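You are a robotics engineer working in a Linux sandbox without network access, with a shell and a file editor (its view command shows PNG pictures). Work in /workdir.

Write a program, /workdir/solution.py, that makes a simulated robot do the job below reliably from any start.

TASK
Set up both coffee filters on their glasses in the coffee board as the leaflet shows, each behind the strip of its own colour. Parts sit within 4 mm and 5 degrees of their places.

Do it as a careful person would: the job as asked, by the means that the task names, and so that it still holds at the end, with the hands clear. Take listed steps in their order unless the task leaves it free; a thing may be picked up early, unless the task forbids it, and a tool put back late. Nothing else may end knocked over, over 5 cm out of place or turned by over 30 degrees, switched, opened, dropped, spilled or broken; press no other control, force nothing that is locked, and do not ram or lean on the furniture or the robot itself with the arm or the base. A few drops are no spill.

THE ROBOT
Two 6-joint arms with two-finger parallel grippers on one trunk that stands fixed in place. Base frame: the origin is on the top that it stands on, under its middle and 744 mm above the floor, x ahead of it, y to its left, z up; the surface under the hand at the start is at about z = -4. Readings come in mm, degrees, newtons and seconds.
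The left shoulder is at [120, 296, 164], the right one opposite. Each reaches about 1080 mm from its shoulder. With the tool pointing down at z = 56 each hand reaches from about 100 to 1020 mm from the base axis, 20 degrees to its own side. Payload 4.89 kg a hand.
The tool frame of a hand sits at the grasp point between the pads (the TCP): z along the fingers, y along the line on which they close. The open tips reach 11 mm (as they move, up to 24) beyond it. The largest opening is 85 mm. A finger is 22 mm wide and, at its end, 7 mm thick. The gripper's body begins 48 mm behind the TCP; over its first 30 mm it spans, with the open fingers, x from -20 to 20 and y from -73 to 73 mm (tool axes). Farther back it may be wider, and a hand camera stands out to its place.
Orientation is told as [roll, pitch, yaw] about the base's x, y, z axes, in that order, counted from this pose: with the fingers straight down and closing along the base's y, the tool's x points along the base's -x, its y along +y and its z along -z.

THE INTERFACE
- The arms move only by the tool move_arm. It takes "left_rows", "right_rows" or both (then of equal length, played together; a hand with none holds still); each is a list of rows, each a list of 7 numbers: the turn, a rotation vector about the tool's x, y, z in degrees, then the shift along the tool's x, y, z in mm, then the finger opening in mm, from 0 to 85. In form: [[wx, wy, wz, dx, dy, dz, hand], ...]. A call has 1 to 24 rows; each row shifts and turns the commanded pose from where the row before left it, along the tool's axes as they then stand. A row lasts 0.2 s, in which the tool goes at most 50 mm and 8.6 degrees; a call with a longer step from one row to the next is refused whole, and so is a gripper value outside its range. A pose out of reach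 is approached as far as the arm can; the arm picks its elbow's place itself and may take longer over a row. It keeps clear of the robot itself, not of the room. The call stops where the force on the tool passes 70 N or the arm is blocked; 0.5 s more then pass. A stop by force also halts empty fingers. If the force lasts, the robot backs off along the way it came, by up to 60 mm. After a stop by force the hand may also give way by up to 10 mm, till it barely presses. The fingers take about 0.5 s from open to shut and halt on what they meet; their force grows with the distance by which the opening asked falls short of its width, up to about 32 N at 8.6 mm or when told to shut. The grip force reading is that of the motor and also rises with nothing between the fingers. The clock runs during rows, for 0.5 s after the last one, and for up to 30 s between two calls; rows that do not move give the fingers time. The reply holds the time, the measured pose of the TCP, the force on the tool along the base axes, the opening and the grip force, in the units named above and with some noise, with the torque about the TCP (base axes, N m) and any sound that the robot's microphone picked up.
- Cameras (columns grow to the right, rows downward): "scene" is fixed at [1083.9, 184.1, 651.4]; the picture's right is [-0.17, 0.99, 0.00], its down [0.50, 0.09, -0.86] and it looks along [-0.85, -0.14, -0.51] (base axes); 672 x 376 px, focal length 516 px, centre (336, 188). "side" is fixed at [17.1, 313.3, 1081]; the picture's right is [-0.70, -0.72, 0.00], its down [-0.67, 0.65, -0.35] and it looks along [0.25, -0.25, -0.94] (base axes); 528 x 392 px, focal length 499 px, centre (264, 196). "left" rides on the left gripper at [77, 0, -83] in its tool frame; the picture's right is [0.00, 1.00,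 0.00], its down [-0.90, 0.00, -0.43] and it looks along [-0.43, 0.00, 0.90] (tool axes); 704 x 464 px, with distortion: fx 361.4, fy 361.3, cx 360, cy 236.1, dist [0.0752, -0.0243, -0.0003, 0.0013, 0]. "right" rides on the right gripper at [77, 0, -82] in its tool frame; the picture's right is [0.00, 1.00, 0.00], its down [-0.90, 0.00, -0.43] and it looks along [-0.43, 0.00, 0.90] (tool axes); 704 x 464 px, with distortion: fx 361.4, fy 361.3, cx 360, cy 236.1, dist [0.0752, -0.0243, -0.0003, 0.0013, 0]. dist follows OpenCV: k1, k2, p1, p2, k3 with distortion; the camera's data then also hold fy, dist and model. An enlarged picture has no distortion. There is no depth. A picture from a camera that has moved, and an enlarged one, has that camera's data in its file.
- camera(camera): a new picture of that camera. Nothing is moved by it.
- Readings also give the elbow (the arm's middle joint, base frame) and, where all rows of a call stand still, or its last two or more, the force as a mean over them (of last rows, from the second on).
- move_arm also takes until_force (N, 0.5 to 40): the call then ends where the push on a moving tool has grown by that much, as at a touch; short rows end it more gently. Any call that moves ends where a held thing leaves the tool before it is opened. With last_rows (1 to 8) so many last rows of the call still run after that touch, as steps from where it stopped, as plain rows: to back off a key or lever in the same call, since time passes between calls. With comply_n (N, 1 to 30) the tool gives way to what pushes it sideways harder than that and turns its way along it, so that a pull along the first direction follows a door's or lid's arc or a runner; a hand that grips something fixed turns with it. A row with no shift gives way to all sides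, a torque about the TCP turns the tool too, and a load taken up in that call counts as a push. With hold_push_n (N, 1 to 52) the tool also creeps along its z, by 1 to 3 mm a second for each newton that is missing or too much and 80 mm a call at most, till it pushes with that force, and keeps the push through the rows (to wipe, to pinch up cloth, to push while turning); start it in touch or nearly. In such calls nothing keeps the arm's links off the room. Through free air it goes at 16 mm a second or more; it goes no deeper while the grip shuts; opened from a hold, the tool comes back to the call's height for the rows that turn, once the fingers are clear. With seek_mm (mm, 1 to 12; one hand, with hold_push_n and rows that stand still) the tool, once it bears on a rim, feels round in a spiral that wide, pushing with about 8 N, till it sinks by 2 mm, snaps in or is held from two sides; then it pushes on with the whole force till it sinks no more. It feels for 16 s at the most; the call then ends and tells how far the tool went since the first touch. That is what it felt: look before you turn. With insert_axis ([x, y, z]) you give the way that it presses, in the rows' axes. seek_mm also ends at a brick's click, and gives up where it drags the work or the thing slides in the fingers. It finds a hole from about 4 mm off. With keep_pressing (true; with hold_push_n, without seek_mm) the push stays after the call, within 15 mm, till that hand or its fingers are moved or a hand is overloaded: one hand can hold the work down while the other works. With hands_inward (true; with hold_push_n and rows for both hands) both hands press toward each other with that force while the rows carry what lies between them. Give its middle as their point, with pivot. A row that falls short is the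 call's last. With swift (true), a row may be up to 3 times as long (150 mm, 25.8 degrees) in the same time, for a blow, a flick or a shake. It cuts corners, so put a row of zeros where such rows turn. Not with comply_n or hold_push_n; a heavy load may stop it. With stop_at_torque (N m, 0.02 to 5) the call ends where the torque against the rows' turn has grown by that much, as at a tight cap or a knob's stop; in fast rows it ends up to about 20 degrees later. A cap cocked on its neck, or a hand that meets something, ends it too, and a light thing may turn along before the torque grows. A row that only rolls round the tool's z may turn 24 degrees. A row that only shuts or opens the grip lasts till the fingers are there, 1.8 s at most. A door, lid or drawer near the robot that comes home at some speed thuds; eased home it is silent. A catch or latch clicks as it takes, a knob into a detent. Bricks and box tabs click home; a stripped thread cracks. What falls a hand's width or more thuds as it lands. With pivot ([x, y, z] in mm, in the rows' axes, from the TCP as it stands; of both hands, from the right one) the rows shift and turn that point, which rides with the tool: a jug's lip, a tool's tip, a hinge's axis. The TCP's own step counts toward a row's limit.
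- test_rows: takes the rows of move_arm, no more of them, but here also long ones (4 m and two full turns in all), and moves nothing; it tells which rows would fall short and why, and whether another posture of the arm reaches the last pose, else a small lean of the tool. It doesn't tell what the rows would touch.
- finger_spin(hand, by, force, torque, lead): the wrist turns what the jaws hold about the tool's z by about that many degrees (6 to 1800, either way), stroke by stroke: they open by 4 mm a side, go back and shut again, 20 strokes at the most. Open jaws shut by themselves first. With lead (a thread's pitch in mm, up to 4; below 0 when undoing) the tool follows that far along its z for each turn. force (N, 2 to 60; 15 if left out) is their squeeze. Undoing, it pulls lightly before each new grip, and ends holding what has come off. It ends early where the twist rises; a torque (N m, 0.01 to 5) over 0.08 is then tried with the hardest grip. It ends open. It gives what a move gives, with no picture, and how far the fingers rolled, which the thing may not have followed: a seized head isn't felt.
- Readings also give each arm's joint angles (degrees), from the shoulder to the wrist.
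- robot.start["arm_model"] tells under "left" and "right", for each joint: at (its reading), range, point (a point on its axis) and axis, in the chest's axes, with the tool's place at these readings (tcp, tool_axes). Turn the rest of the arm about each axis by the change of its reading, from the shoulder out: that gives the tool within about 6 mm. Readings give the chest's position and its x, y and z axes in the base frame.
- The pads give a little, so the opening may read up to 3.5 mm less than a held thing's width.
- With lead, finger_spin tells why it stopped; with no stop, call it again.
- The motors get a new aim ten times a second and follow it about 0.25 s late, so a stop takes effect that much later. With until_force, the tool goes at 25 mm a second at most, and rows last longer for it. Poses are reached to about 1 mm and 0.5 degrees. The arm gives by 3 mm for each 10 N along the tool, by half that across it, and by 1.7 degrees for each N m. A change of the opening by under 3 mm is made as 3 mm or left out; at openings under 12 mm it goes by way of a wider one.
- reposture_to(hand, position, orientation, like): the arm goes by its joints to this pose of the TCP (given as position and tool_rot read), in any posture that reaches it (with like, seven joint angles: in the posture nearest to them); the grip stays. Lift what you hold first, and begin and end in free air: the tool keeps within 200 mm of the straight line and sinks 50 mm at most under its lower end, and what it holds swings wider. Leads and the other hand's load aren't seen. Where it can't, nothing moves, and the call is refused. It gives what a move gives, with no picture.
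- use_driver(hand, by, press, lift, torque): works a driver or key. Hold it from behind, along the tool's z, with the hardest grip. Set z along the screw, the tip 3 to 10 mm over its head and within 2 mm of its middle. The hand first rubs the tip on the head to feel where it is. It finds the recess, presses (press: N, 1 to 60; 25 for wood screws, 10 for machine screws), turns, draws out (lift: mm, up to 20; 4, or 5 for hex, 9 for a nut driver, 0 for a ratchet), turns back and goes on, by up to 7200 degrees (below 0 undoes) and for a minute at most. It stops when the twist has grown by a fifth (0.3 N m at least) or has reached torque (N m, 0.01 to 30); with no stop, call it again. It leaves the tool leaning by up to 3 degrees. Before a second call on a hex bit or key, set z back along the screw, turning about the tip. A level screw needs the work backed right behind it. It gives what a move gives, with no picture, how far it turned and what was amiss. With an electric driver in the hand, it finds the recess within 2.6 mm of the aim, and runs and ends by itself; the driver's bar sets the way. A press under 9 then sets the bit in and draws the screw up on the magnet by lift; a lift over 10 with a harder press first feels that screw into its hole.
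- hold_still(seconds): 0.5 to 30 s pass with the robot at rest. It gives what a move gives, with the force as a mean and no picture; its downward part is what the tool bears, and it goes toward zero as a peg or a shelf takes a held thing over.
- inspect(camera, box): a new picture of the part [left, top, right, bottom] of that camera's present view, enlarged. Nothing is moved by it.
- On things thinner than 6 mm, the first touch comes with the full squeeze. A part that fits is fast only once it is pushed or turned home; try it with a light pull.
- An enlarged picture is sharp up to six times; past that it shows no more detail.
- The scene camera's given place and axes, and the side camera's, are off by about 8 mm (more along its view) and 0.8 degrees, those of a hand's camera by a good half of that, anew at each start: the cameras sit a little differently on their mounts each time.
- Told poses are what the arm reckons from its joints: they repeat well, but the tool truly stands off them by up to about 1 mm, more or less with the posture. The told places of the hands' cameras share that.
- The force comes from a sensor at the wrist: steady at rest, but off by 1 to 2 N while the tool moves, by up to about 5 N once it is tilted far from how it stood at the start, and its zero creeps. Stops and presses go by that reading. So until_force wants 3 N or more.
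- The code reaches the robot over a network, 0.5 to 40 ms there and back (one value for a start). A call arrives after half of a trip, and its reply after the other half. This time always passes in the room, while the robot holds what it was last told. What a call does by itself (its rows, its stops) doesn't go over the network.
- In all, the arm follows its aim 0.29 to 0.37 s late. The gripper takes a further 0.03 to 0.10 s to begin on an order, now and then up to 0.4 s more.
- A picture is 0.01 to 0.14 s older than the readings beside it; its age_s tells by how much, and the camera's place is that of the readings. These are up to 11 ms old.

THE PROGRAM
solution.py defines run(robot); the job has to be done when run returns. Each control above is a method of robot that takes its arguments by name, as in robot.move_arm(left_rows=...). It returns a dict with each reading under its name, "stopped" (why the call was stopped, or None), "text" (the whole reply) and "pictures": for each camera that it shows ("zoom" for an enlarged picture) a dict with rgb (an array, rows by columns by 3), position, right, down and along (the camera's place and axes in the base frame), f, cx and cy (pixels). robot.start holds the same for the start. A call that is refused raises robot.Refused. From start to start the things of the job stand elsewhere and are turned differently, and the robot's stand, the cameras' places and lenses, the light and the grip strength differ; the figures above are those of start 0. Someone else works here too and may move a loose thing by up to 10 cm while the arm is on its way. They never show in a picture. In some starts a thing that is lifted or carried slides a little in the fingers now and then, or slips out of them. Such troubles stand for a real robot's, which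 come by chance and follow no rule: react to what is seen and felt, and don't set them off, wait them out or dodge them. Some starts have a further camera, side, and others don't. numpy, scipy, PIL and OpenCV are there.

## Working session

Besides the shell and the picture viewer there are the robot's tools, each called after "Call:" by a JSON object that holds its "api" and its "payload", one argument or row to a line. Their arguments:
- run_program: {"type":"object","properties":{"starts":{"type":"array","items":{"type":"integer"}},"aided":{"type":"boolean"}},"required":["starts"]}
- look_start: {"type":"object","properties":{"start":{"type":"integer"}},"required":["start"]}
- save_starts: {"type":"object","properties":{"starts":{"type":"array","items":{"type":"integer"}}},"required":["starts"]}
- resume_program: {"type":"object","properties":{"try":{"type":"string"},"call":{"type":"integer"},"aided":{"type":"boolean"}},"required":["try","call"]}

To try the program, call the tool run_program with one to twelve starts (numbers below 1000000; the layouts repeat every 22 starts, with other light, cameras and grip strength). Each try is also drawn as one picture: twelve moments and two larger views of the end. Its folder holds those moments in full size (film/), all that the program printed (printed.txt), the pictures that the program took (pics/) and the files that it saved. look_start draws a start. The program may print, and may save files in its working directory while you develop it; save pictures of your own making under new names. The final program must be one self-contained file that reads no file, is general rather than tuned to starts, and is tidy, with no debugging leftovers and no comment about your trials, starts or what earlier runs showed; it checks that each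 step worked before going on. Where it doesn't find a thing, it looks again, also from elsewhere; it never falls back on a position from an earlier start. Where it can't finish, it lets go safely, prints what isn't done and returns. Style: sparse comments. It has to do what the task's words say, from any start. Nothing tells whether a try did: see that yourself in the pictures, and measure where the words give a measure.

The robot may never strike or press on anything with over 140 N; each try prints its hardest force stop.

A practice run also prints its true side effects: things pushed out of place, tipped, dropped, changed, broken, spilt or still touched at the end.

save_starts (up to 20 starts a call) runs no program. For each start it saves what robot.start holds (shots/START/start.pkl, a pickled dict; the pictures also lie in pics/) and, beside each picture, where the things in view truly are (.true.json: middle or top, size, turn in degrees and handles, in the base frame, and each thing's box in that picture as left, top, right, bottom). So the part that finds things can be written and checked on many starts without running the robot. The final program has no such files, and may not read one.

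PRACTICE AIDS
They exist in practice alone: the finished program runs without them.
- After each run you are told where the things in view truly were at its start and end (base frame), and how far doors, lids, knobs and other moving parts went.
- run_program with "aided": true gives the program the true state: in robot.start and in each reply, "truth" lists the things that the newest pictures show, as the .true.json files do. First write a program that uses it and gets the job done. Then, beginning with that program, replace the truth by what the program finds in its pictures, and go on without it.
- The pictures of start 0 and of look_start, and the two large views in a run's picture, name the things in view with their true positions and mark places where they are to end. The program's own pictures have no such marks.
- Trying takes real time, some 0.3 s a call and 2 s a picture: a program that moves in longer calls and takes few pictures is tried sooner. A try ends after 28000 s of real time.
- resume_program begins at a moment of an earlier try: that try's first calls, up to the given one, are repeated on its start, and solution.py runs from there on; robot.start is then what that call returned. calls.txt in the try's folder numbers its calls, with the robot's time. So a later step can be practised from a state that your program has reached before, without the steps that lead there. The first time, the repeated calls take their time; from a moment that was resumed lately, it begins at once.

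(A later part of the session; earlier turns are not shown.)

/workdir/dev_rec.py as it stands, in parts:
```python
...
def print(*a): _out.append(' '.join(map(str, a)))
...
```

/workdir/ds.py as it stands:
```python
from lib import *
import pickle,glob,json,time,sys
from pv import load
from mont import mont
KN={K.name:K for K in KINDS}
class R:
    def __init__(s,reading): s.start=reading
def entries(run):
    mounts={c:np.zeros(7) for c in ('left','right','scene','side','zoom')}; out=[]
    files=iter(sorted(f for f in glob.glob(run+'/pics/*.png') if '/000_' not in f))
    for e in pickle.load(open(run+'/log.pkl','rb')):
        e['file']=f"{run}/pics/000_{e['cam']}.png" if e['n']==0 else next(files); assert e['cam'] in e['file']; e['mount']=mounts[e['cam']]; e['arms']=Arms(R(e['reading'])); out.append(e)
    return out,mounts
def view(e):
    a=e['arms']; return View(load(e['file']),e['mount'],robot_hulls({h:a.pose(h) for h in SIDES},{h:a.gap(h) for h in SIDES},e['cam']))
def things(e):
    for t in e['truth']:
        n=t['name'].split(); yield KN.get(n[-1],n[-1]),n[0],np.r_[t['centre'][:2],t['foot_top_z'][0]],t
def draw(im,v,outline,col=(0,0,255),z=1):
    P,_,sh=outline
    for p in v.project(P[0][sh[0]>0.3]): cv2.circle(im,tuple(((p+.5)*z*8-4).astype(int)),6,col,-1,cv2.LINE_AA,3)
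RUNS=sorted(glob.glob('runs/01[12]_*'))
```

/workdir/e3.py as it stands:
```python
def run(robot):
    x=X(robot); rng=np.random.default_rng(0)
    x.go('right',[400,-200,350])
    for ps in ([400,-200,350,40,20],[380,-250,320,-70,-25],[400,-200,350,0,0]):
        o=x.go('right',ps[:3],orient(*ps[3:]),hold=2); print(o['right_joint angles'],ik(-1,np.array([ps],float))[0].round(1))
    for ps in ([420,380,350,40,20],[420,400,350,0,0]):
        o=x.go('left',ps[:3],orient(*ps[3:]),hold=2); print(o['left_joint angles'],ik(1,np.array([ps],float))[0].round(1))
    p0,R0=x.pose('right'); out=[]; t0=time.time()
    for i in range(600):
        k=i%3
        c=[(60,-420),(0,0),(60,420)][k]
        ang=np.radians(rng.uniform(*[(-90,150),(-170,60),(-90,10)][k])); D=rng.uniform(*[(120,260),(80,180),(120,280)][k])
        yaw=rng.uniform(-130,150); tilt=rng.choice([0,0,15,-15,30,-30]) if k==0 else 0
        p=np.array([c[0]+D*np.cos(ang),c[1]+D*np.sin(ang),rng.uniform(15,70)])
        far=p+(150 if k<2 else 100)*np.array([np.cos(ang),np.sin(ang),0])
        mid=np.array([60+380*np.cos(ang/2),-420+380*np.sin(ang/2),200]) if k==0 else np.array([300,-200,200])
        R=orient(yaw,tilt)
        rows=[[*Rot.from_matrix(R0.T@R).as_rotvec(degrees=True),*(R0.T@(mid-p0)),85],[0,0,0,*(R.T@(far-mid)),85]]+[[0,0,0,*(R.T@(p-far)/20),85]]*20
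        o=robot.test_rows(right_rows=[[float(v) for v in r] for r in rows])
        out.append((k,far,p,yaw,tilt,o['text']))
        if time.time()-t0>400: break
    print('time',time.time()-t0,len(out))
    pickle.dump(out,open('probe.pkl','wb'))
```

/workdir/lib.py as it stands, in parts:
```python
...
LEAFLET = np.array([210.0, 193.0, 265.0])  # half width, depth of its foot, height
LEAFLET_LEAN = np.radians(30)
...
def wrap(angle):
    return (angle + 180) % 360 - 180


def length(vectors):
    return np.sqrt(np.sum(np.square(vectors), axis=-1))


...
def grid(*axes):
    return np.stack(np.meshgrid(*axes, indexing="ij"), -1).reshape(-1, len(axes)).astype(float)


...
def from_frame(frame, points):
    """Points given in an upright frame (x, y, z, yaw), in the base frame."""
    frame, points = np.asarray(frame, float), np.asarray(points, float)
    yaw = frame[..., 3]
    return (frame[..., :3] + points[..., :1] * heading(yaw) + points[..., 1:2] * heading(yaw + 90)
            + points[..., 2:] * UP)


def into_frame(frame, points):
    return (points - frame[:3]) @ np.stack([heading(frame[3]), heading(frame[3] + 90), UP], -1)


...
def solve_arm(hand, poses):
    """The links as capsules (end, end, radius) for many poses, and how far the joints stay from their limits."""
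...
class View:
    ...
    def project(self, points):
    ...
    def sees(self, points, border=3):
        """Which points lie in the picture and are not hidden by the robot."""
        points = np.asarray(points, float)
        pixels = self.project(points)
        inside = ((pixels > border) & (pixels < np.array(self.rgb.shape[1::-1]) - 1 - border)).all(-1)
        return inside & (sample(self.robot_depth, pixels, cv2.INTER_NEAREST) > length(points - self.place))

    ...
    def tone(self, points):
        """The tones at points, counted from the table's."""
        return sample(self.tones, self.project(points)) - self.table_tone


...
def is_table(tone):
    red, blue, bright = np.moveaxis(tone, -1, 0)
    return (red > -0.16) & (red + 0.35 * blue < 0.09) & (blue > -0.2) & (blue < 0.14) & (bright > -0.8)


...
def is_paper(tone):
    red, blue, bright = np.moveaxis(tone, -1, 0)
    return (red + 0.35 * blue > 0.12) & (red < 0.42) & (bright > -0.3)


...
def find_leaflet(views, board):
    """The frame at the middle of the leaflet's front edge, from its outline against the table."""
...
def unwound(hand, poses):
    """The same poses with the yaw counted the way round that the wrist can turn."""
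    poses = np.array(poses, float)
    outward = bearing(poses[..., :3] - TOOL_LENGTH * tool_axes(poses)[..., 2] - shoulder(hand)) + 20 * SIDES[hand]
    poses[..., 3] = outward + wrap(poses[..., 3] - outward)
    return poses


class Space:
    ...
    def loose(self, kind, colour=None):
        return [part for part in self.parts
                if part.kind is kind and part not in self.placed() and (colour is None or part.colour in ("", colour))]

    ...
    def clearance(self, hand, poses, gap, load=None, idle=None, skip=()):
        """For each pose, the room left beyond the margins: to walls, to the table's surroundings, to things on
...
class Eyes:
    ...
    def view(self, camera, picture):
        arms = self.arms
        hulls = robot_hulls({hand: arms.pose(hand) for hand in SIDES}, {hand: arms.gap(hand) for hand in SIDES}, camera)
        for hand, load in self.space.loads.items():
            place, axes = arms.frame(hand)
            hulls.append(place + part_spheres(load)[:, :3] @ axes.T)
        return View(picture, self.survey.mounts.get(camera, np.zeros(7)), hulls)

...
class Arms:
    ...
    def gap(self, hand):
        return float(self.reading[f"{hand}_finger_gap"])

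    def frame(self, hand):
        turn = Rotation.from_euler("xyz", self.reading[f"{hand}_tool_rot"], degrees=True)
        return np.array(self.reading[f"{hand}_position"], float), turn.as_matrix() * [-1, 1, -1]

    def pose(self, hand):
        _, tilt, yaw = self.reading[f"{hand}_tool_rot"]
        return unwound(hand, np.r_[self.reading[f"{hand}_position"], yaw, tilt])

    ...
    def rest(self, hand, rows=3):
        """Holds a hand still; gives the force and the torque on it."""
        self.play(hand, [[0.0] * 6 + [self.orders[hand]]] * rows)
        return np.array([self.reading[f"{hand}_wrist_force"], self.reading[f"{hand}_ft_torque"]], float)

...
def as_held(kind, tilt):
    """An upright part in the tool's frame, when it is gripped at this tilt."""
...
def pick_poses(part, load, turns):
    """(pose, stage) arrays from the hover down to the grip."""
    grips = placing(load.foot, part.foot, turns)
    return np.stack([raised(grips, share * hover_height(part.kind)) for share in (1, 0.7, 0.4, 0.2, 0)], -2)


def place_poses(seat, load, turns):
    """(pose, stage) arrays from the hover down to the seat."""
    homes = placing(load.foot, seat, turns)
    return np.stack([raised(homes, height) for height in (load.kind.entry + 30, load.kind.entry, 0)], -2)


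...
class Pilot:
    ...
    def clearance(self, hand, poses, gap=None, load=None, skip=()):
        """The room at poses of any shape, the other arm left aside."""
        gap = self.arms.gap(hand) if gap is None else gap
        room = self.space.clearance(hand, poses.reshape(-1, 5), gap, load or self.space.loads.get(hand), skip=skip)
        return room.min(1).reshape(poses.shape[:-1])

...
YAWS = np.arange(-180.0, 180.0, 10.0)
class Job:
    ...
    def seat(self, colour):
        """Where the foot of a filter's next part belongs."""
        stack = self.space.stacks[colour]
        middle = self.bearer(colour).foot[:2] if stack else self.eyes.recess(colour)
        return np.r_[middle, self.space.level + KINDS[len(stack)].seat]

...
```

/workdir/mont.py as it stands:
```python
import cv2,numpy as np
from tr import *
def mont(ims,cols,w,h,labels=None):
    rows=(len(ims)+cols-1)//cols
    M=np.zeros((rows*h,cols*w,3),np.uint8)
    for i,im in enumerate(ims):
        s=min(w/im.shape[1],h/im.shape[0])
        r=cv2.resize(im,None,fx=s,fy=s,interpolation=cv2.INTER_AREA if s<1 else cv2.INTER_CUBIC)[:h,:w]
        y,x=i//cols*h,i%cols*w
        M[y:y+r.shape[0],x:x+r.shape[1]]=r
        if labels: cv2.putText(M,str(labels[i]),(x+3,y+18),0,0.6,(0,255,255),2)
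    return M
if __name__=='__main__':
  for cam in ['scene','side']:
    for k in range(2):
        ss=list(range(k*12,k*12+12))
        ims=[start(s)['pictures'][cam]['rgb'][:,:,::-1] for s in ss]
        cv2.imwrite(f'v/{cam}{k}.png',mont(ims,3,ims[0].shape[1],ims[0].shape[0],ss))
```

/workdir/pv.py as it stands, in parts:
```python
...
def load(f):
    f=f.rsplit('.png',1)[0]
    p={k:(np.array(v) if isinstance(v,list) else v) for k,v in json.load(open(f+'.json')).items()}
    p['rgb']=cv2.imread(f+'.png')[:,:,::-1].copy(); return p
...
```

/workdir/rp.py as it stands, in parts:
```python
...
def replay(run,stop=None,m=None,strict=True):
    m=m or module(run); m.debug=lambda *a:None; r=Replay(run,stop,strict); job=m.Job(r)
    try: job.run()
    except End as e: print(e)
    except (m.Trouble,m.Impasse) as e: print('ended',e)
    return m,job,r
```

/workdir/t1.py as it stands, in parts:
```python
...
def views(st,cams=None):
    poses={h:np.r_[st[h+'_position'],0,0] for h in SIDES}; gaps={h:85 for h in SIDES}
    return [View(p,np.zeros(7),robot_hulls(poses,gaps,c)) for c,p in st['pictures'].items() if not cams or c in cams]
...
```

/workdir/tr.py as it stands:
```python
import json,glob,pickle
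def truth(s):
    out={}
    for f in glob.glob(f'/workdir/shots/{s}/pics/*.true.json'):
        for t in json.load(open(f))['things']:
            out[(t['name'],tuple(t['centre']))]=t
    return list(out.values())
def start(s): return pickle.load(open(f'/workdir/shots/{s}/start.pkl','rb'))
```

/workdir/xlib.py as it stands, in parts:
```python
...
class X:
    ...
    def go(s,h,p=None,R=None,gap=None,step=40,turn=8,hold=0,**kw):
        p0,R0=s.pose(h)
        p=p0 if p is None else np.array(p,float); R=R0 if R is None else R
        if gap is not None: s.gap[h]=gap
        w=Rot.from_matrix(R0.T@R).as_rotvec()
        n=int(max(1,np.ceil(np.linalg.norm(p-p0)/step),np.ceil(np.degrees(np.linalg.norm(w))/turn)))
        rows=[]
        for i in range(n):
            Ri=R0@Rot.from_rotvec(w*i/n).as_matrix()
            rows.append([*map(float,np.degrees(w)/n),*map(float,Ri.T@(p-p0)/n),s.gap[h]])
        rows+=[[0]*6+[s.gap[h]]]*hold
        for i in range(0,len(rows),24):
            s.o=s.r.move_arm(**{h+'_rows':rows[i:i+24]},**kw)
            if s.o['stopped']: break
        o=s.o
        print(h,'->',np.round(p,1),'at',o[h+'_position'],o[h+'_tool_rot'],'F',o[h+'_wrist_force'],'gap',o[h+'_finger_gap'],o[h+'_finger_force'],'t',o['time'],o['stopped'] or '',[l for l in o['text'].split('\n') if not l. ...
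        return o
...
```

View /workdir/runs/015_start88/film.png

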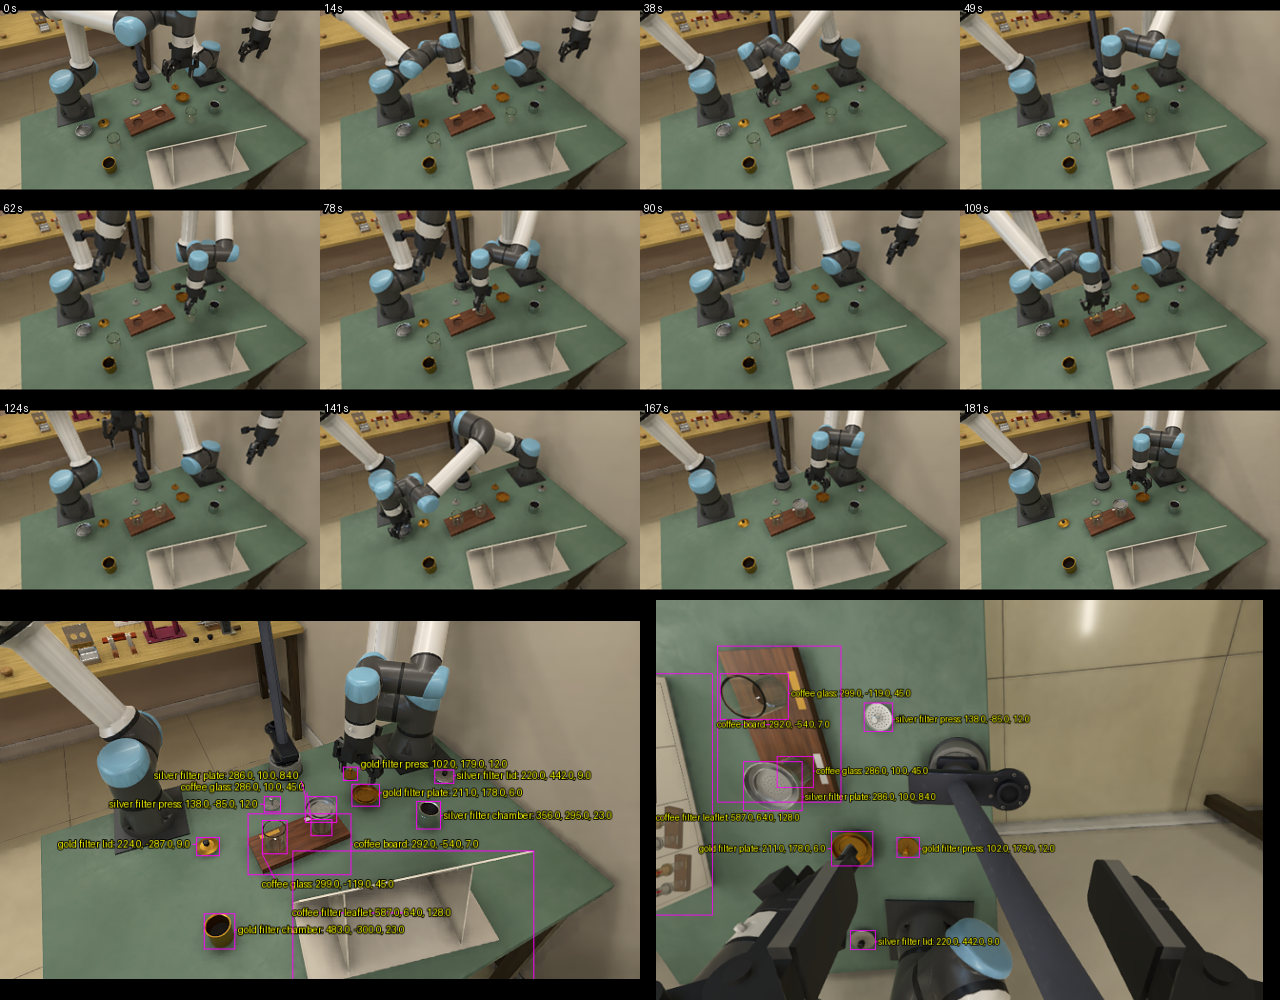

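```bash
cd /workdir && export OMP_NUM_THREADS=1 && cat > a1.py <<'E'
from rp import *
import cv2
from mont import mont
np.set_printoptions(precision=1,suppress=True,linewidth=150)
m,job,r=replay('runs/015_start88',123)
sp=job.space; print(sp.table,sp.table_half,sp.walls); p=job.arms.pose('left'); print(p,sp.clearance('left',p,85))
L,_=m.solve_arm('left',p[None]); print({k:(v[0][0],v[1][0]) for k,v in L.items()}); print(job.arms.reading['left_joint angles'])
ims=[]
for v in job.eyes.views[:4]:
    im=v.rgb[:,:,::-1].copy()
    for a,b in (((-1,1),(1,1)),((-1,-1),(1,-1)),((1,-1),(1,1)),((-1,-1),(-1,1))):
        P=m.from_frame(sp.table,np.c_[np.linspace(a,b,80)*sp.table_half,np.zeros(80)])
        for q in v.project(P): cv2.circle(im,tuple(q.astype(int)),1,(0,0,255),-1)
    for q in v.project(np.linspace(L['forearm'][0][0],L['forearm'][1][0],20)): cv2.circle(im,tuple(q.astype(int)),2,(255,0,255),-1)
    ims.append(im)
cv2.imwrite('v/a.png',mont(ims,2,704,464))
E
python a1.py
```

```text
stop
[366.2 -39.9   0.    6. ] [414. 612.] [(array([ 0.1, -1. ,  0. ]), np.float64(689.9999999999998))]
[228.6 127.  125.6 -59.8   0.1] [[714.2 336.4  82.7  88.9 411.6]]
{'shoulder': (array([ 37.3, 389.6, 164. ]), array([-34.6, 293.4, 164. ])), 'upper arm': (array([-22.6, 309.4, 164. ]), array([-122.6,  384.2,  570.3])), 'elbow': (array([-46. , 486.7, 570.3]), array([-129.8,  374.5,  570.3])), 'forearm': (array([-44.2, 489.1, 570.3]), array([224.7, 288.2, 367.8])), 'wrist 1': (array([236.7, 304.3, 367.8]), array([152.9, 192.1, 367.8])), 'wrist 2': (array([132.7, 198.5, 367.8]), array([228.8, 126.6, 367.6])), 'wrist 3': (array([228.8, 126.6, 387.6]), array([228.7, 126.8, 232.6]))}
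[36.5, -17.2, 0.0, 138.2, 120.9, 89.8, -23.3]
```

View /workdir/v/a.png

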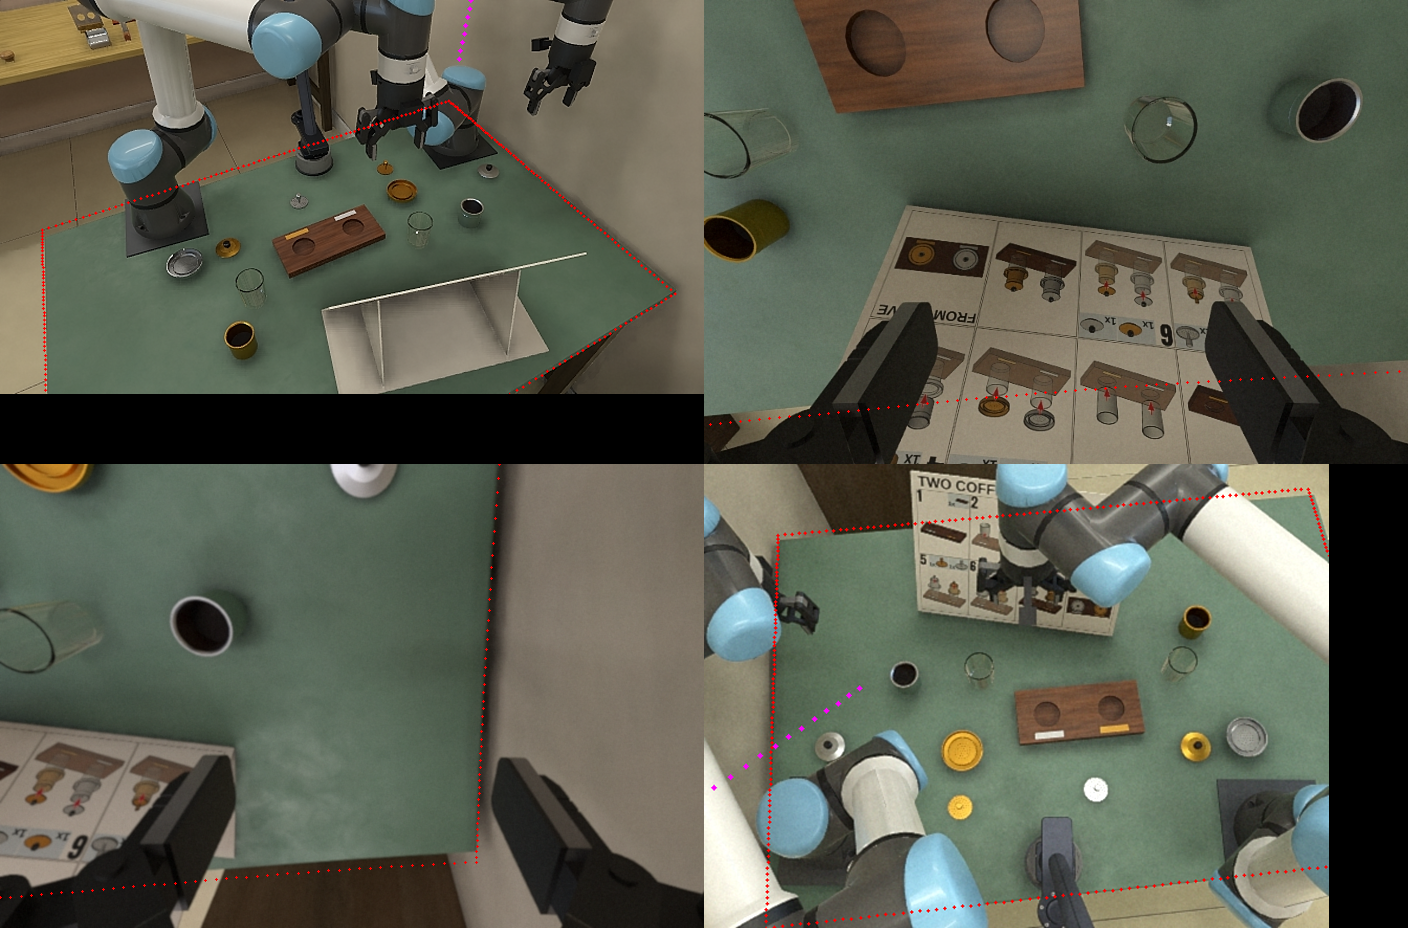

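```bash
cd /workdir && export OMP_NUM_THREADS=1 && python -c "
import scipy,numpy,cv2;print(scipy.__version__,numpy.__version__,cv2.__version__)"; cat > a1.py <<'E'
from rp import *
import cv2
from mont import mont
np.set_printoptions(precision=1,suppress=True,linewidth=150)
m,job,r=replay('runs/015_start88',1); print(job.space.board,job.space.leaflet)
m,job,r=replay('runs/015_start88',60); print(job.space.board,job.space.leaflet)
for run in ('102','98'):
    R=pickle.load(open(f'runs/015_start{run}/replies.pkl','rb'))
    for n,(nm,k,o) in enumerate(R):
        for h in ('left','right'):
            if h+'_rows' in k and abs(k[h+'_rows'][0][6]-69.6)<.1 and R[n-1][0]=='camera' and len(k[h+'_rows'])==3 and not any(k[h+'_rows'][0][:6]):
                print(run,n,h,o[h+'_position'],o[h+'_tool_rot'],o[h+'_finger_gap'],o[h+'_finger_force'],o[h+'_wrist_force'],[(t['name'][:4],t['centre'],t['tilt']) for t in R[n-1][2]['truth'] if 'plate' in t['name']],o['time'],R[n-1][2].get('time'),R[n-2][2].get('time'))
                nn=next(j for j in range(n,n+20) if R[j][0]=='camera'); print('    next',nn,[(R[j][0],R[j][2].get(h+'_finger_gap')) for j in range(n+1,nn)],[(t['name'][:4],t['centre'],t['tilt']) for t in R[nn][2]['truth'] if 'plate' in t['name']])
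E
python a1.py
```

```text
1.16.1 2.3.5 4.12.0
stop
[288.1 -53.7  -2.7  96.1] [ -23.4 -244.2   -1.    97.1]
stop
[291.5 -54.6  -4.3  96.2] [-45.9 142.2  -4.6 128.4]
102 109 right [445.4, -207.3, 13.4] [0.0, 0.1, 70.0] 70.0 0.1 [0.0, -0.5, 0.5] [('silv', [413.0, -141.0, 7.0], 0), ('gold', [11.0, 161.0, 7.0], 0)] 149.3 None 147.4
    next 114 [('move_arm', 85.2), ('move_arm', 85.2), ('test_rows', None), ('move_arm', 85.2)] [('silv', [413.0, -141.0, 7.0], 0), ('gold', [11.0, 161.0, 7.0], 0)]
102 123 right [412.7, -140.5, 15.3] [0.1, -0.2, 30.1] 79.2 35.4 [0.1, -0.1, 3.5] [('silv', [413.0, -141.0, 7.0], 0), ('gold', [11.0, 161.0, 7.0], 0)] 166.5 None 164.1
    next 125 [('move_arm', 79.2)] [('silv', [413.0, -141.0, 35.0], 1), ('gold', [11.0, 161.0, 7.0], 0)]
102 151 right [13.0, 161.3, 16.2] [-0.1, 19.8, 9.9] 79.2 35.3 [0.7, 0.2, 0.5] [('silv', [221.0, 74.0, 85.0], 0), ('gold', [11.0, 161.0, 7.0], 0)] 202.4 None 200.5
    next 153 [('move_arm', 79.2)] [('silv', [221.0, 74.0, 85.0], 0), ('gold', [11.0, 161.0, 37.0], 0)]
98 103 left [251.0, -385.3, 9.9] [0.3, -0.2, -30.0] 70.0 0.0 [-0.4, 0.3, 0.1] [('silv', [244.0, -290.0, 2.0], 0), ('gold', [236.0, 227.0, 2.0], 0)] 139.6 None 137.8
    next 108 [('move_arm', 84.8), ('move_arm', 84.8), ('test_rows', None), ('move_arm', 84.8)] [('silv', [244.0, -290.0, 2.0], 0), ('gold', [236.0, 227.0, 2.0], 0)]
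98 125 left [243.5, -290.2, 9.9] [0.1, -0.2, -10.2] 79.5 26.3 [-0.5, 0.2, 2.5] [('silv', [244.0, -290.0, 2.0], 0), ('gold', [236.0, 227.0, 2.0], 0)] 174.4 None 172.7
    next 127 [('move_arm', 79.5)] [('silv', [244.0, -290.0, 32.0], 0), ('gold', [236.0, 227.0, 2.0], 0)]
98 154 right [235.4, 227.6, 9.9] [0.1, 0.2, 119.9] 79.5 31.2 [0.1, 0.6, 0.4] [('silv', [181.0, 20.0, 80.0], 0), ('gold', [236.0, 227.0, 2.0], 0)] 212.3 None 210.0
    next 156 [('move_arm', 79.5)] [('silv', [181.0, 20.0, 80.0], 0), ('gold', [236.0, 226.0, 32.0], 1)]
```

```bash
cd /workdir && export OMP_NUM_THREADS=1 && cat > a1.py <<'E'
from rp import *
import cv2
from mont import mont
np.set_printoptions(precision=1,suppress=True,linewidth=170)
m,job,r=replay('runs/015_start99',None); sp=job.space; print(sp.board,sp.leaflet,sp.table,sp.table_half,sp.walls)
for p in sp.parts: print(p.kind.name,p.colour,p.foot,round(p.support,2))
part=sp.loose(m.PLATE,'gold')[0]; seat=job.seat('gold'); kind=m.PLATE
for hand in m.SIDES:
  for tilt in (0,10,-10,20,-20,30,-30,40,-40):
    load,turns=m.as_held(kind,tilt),m.grid(m.YAWS,[tilt])
    P=m.unwound(hand,m.pick_poses(part,load,turns)); c=sp.clearance(hand,P.reshape(-1,5),85,skip=(part,'table')).reshape(36,-1,5).min(1); i=c.min(1).argmax()
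    Q=m.unwound(hand,m.place_poses(seat,load,turns)); d=sp.clearance(hand,Q.reshape(-1,5),85,skip=[part,*sp.stacks['gold']]).reshape(36,-1,5).min(1); j=d.min(1).argmax()
    print(hand,tilt,m.YAWS[i],c[i],m.YAWS[j],d[j])
E
python a1.py; grep -A1 'gold plate' runs/012_start55/out.txt
```

```text
ended the plate of the gold filter would not go in
[176.2 -65.8  -8.7  94.6] [-55.3  52.7  -8.3 127.3] [128.3 -41.3   0.    3. ] [408. 642.] [(array([ 0.1, -1. ,  0. ]), np.float64(690.0))]
chamber silver [ 405.4 -205.    -8.7] 0.84
lid gold [354.   61.7  -8.7] 0.94
lid silver [ 412.9 -398.2   -8.7] 0.9
plate gold [  27.9 -103.    -8.7] 0.93
chamber gold [165.7 169.2  -8.7] 0.95
press silver [193.3 384.1  -8.7] 0.82
press gold [ 199.9 -345.9   -8.7] 0.93
glass  [ 178.7 -128.     3.3] 0.92
press gold [161.4 168.4  -8.7] 0.6
glass  [170.5  -0.8   3.3] 0.81
plate silver [ 181.7 -130.9   69.3] 0.86
left 0 -180.0 [488.9 352.5 -33.2 -40.5 573.3] -40.0 [597.3 413.7  45.6  71.4 585. ]
left 10 -10.0 [487.8 327.7 -33.1  -8.9 504. ] -50.0 [581.3 374.2  43.6  92.7 574.6]
left -10 -180.0 [488.5 368.7 -25.9  -8.8 498.5] -130.0 [605.7 382.6  43.3  92.2 496.8]
left 20 0.0 [488.2 346.6 -20.   11.3 416.8] 50.0 [604.4 369.6  49.  100.6 405.8]
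left -20 -180.0 [488.2 384.9 -19.5  11.3 416.8] -130.0 [611.1 369.6  49.  100.6 405.8]
left 30 0.0 [487.8 355.3 -17.5  19.1 341.4] 50.0 [616.4 358.1  49.1 104.8 315. ]
left -30 -170.0 [491.6 358.8 -21.8   7.9 325.5] -130.0 [616.4 358.1  49.1 104.8 315. ]
left 40 0.0 [487.5 327.4 -17.3  26.8 273.8] 50.0 [619.  358.9  49.4 105.  228. ]
left -40 -170.0 [492.4 333.1 -17.9  14.6 248.7] -130.0 [619.  358.9  49.4 105.  228. ]
right 0 -180.0 [ 64.2 327.3 -33.2  -3.5 155.3] -40.0 [182.3 371.   45.6  71.4 585. ]
right 10 -10.0 [ 61.6 327.7 -33.1  12.9 132.1] -50.0 [168.4 362.8  43.6  92.7 496.8]
right -10 -180.0 [ 68.3 355.5 -25.9   3.6 158.3] 130.0 [168.4 362.8  43.6  92.7 496.8]
right 20 0.0 [ 83.8 346.6 -20.   11.3 178.1] 50.0 [208.3 313.5  49.  100.6 566.6]
right -20 -180.0 [ 83.8 385.8 -19.5  11.3 178.1] 130.0 [161.8 356.8  41.2 101.1 405.7]
right 30 0.0 [107.6 368.5 -17.5  19.1 212.5] 50.0 [208.5 283.7  49.1 104.8 560. ]
right -30 -170.0 [122.6 396.9 -21.8   7.9 212.7] -160.0 [212.  270.9  33.  125.3  93.7]
right 40 0.0 [136.1 386.5 -17.3  26.8 259.8] 50.0 [208.7 254.6  49.4 105.  554.9]
right -40 -170.0 [153.4 375.4 -17.9  14.6 149.2] -160.0 [212.8 236.   33.6 125.6  56.2]
gold plate call 124 t 161.8
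  load left [-230.  -20.] [ 0.  -0.6  0.1] 0 79.6
```

View /workdir/runs/015_start99/film.png

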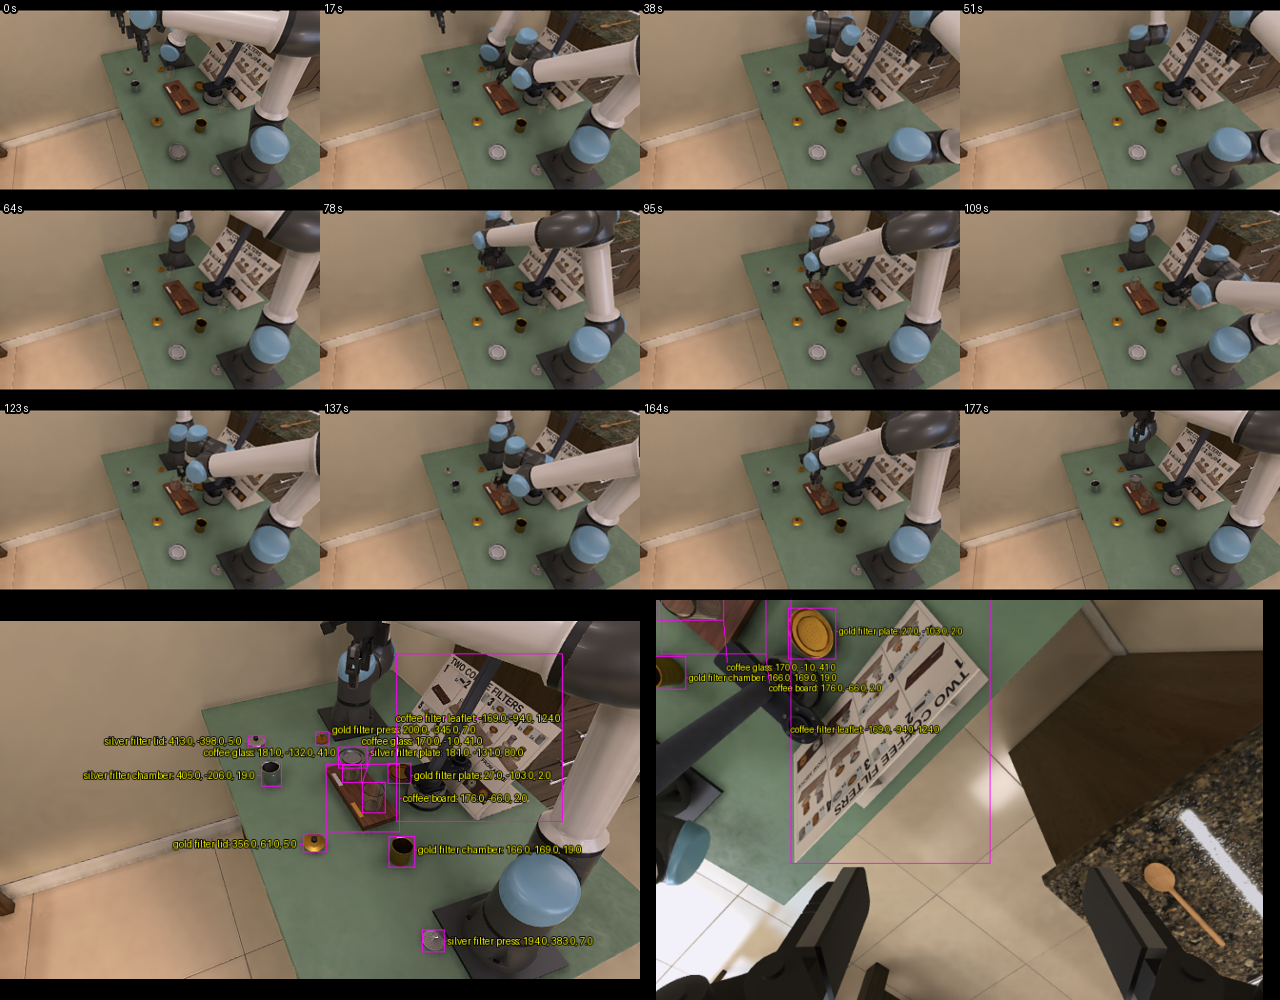

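```bash
cd /workdir && export OMP_NUM_THREADS=1 && cat > a1.py <<'E'
from rp import *
import cv2
from mont import mont
np.set_printoptions(precision=2,suppress=True,linewidth=170)
m,job,r=replay('runs/015_start99',45); sp=job.space
ims=[]
for v in job.eyes.views:
    im=v.rgb[:,:,::-1].copy(); t=v.tones-v.table_tone; print(v.table_tone)
    k=np.stack([m.is_paper(t),m.is_table(t),v.robot_depth<1e4],-1).astype(np.uint8)*200
    ims+=[im,k]
cv2.imwrite('v/a.png',mont(ims,6,320,211))
E
python a1.py
```

```text
stop
[-0.17 -0.19  4.64]
[-0.14 -0.25  4.72]
[-0.19 -0.28  4.68]
[-0.17 -0.35  4.49]
[-0.19 -0.27  4.65]
[-0.19 -0.27  4.66]
[-0.19 -0.27  4.69]
[-0.2  -0.29  4.67]
[-0.2  -0.28  4.48]
[-0.15 -0.22  4.82]
[-0.15 -0.25  4.68]
[-0.16 -0.27  4.82]
```

View /workdir/v/a.png

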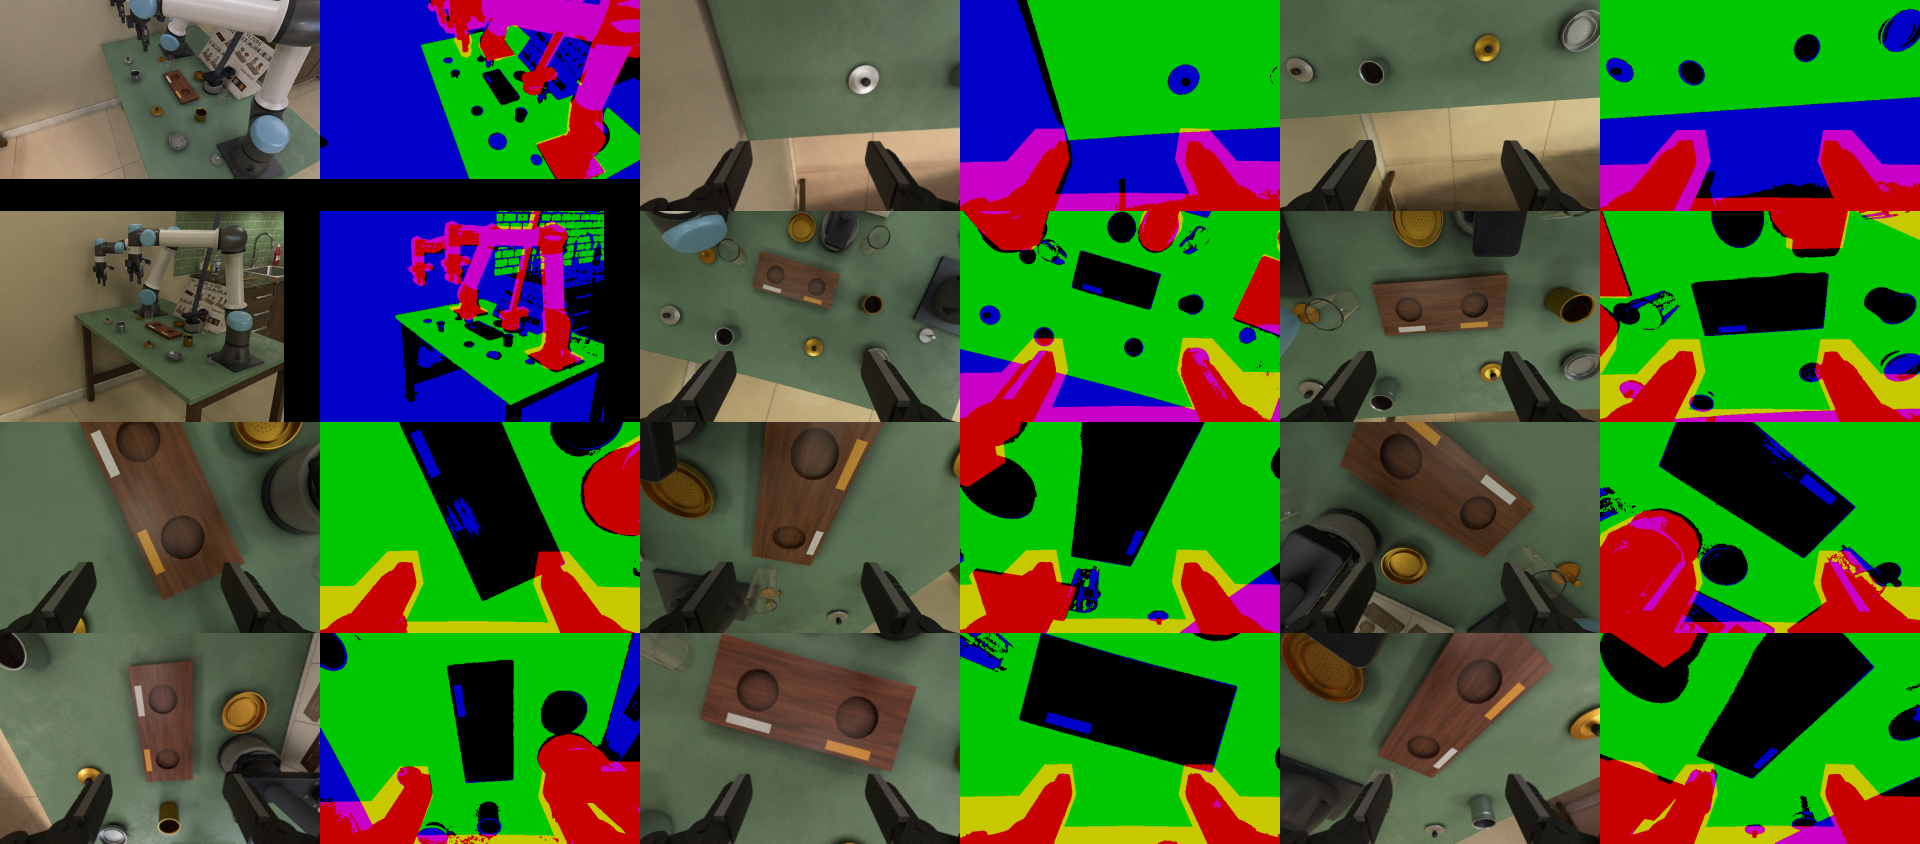

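```bash
cd /workdir && export OMP_NUM_THREADS=1 && cat tr.py | head -30; cat > l1.py <<'E'
from ds import *
import lib
np.set_printoptions(precision=1,suppress=True,linewidth=170)
def truths(E):
    T={}
    for e in E[:40]:
        for t in e['truth'] or []: T.setdefault(t['name'],t)
    b=T['coffee board']; lv=b['foot_top_z'][0]; board=np.r_[b['centre'][:2],lv,b['turn']]
    l=T.get('coffee filter leaflet')
    if l is None: return board,None
    f=np.r_[l['centre'][:2],lv,l['turn']]; f[:3]=from_frame(f,[0,-LEAFLET[1]/2,0]); return board,f
ALL=[r for r in sorted(glob.glob('runs/0[1-9][0-9]_*')) if r>'runs/013' and glob.glob(r+'/log.pkl')]
if __name__=='__main__':
  for run in ALL:
    E,M=entries(run); 
    if not E[0]['truth']: continue
    board,f=truths(E)
    V=[view(e) for e in E if e['n']==0 or 'look' in e['where']][:12]; out=[]
    for n in (5,8,12):
        g=find_leaflet(V[:n],board); out.append(np.r_[into_frame(f,g[:3])[:2],wrap(g[3]-f[3])].round())
    print(run[5:],into_frame(board,f[:3])[:2].round(),wrap(f[3]-board[3]),*out)
E
python - <<'E'
import pickle
print(pickle.load(open('/workdir/runs/015_start99/log.pkl','rb'))[0]['truth'][-1])
E
```

```text
import json,glob,pickle
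def truth(s):
    out={}
    for f in glob.glob(f'/workdir/shots/{s}/pics/*.true.json'):
        for t in json.load(open(f))['things']:
            out[(t['name'],tuple(t['centre']))]=t
    return list(out.values())
def start(s): return pickle.load(open(f'/workdir/shots/{s}/start.pkl','rb'))
{'name': 'coffee board', 'centre': [176.0, -66.0, 2.0], 'size': [250.0, 110.0, 22.0], 'yaw': 95.0, 'tilt': 0, 'foot_top_z': [-9.0, 13.0]}
```

```bash
cd /workdir && export OMP_NUM_THREADS=1 && sed -i "s/'turn'/'yaw'/g" l1.py && python l1.py
```

```text
013_start0 [-110.  212.] -14.0 [-0. -3.  0.] [-1. -3.  0.] [-1. -3. -1.]
013_start47 [  5. 245.] -6.0 [-2.  1. -0.] [-1.  0.  0.] [3. 0. 0.]
013_start49 [ 44. 257.] 0.0 [5. 0. 0.] [ 3.  0. -0.] [4. 0. 0.]
013_start53 [  7. 261.] -1.0 [ 7. -2.  0.] [2. 4. 0.] [2. 4. 0.]
013_start66 [-110.  212.] -14.0 [-5. -1.  0.] [-3. -1.  0.] [-3. -1.  0.]
013_start67 [ -6. 255.] 3.0 [ 6. -2. -1.] [ 6. -1. -1.] [ 7. -2. -0.]
014_start66 [-110.  212.] -14.0 [-7. -1.  0.] [-1. -0.  0.] [-1. -0.  0.]
014_start68 [-28. 242.] -4.0 [ 2. -0.  0.] [-1.  0.  0.] [-1.  0.  0.]
014_start70 [-69. 231.] -1.0 [ 6. -1.  0.] [ 0. -1. -0.] [-0.  2. -0.]
014_start73 [ 48. 162.] 14.0 [-2. -1. -0.] [-8. -2. -0.] [-7. -2. -0.]
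014_start75 [  7. 261.] -1.0 [-2. -5. -1.] [ 1. -4. -1.] [ 1. -5. -1.]
015_start100 [-49. 245.] 2.0 [-2. -1. -0.] [-2. -1. -0.] [-2. -1. -0.]
015_start101 [-105.  252.] -1.0 [-1. -2. -1.] [-1. -2. -1.] [ 4. -3.  0.]
015_start102 [ 18. 246.] -3.0 [-7. -2. -1.] [-6.  1. -0.] [-4. -2. -0.]
015_start103 [ 15. 204.] -2.0 [-1. -3. -1.] [ 1.  1. -1.] [ 2. -0. -1.]
015_start88 [-110.  212.] -14.0 [-2.  1.  1.] [-2.  1.  1.] [-4.  2.  1.]
015_start90 [-28. 242.] -4.0 [-1.  3. -0.] [-3.  0. -0.] [-1.  0.  0.]
015_start92 [-69. 231.] -1.0 [-2. -3.  0.] [-6. -2.  0.] [-3. -3.  0.]
015_start94 [ 60. 230.] -1.0 [ 1. -2.  0.] [-6.  1.  0.] [-6.  1.  0.]
015_start95 [ 48. 162.] 14.0 [-1.  5.  0.] [4. 1. 1.] [ 5. -1.  1.]
015_start98 [-35. 256.] -1.0 [ 3. -9. -1.] [ 4. -5.  0.] [ 1. -4.  0.]
015_start99 [  2. 250.] 0.0 [125. -28.  29.] [137. -27.  31.] [137. -27.  31.]
```

```bash
cd /workdir && export OMP_NUM_THREADS=1 && cat > a1.py <<'E'
from l1 import *
E,M=entries('runs/015_start99'); board,f=truths(E); V=[view(e) for e in E if e['n']==0 or 'look' in e['where']][:12]
g=find_leaflet(V,board)
def on_sheet(xs, heights): return np.array([[x, z * np.tan(LEAFLET_LEAN), z] for x in xs for z in heights])
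across, heights = np.linspace(-200, 200, 9), [8, 20, 50, 90, 140, 200, 250]
sheet = on_sheet(across, heights)
beside = np.vstack([on_sheet([-235, -220, 220, 235], heights[:4]), grid(across, [-8, -22], [0])])
frames=np.array([f,g]); inner, outer = from_frame(frames[:, None], sheet), from_frame(frames[:, None], beside); ims=[]
for v in V:
    t=v.tone(inner); a=(v.sees(inner) * (0.5 * is_paper(t) - 1.5 * is_table(t))).sum(1); t=v.tone(outer); b=(v.sees(outer) * (0.7 * is_table(t) - 1.0 * is_paper(t))).sum(1); print(a,b,round(600 / length(v.place - board[:3]),2))
for v in (V[0],V[3]):
    im=cv2.resize(v.rgb[:,:,::-1],None,fx=2,fy=2)
    for k,c in ((0,(0,255,0)),(1,(0,0,255))):
        for q in v.project(inner[k]): cv2.circle(im,tuple((2*q).astype(int)),2,c,-1)
    ims.append(im)
cv2.imwrite('v/a.png',mont(ims,2,900,600))
E
python a1.py
```

```text
[17.  9.] [6.3 9.5] 0.54
[0. 0.] [0. 0.] 1.04
[0. 0.] [0. 0.] 1.32
[11.   8.5] [-5.3  3.7] 0.33
[ 0.5 -1. ] [ 4.9 11.2] 1.1
[0. 0.] [0.  8.4] 1.69
[0.  0.5] [0.  2.8] 2.55
[-1.5 -3. ] [5.6 8.4] 2.38
[2.5 1. ] [4.9 7.7] 2.26
[ 3.5 -0.5] [5.6 7. ] 1.7
[0. 0.] [0. 0.] 2.56
[ 0.  -1.5] [0.  3.5] 2.38
```

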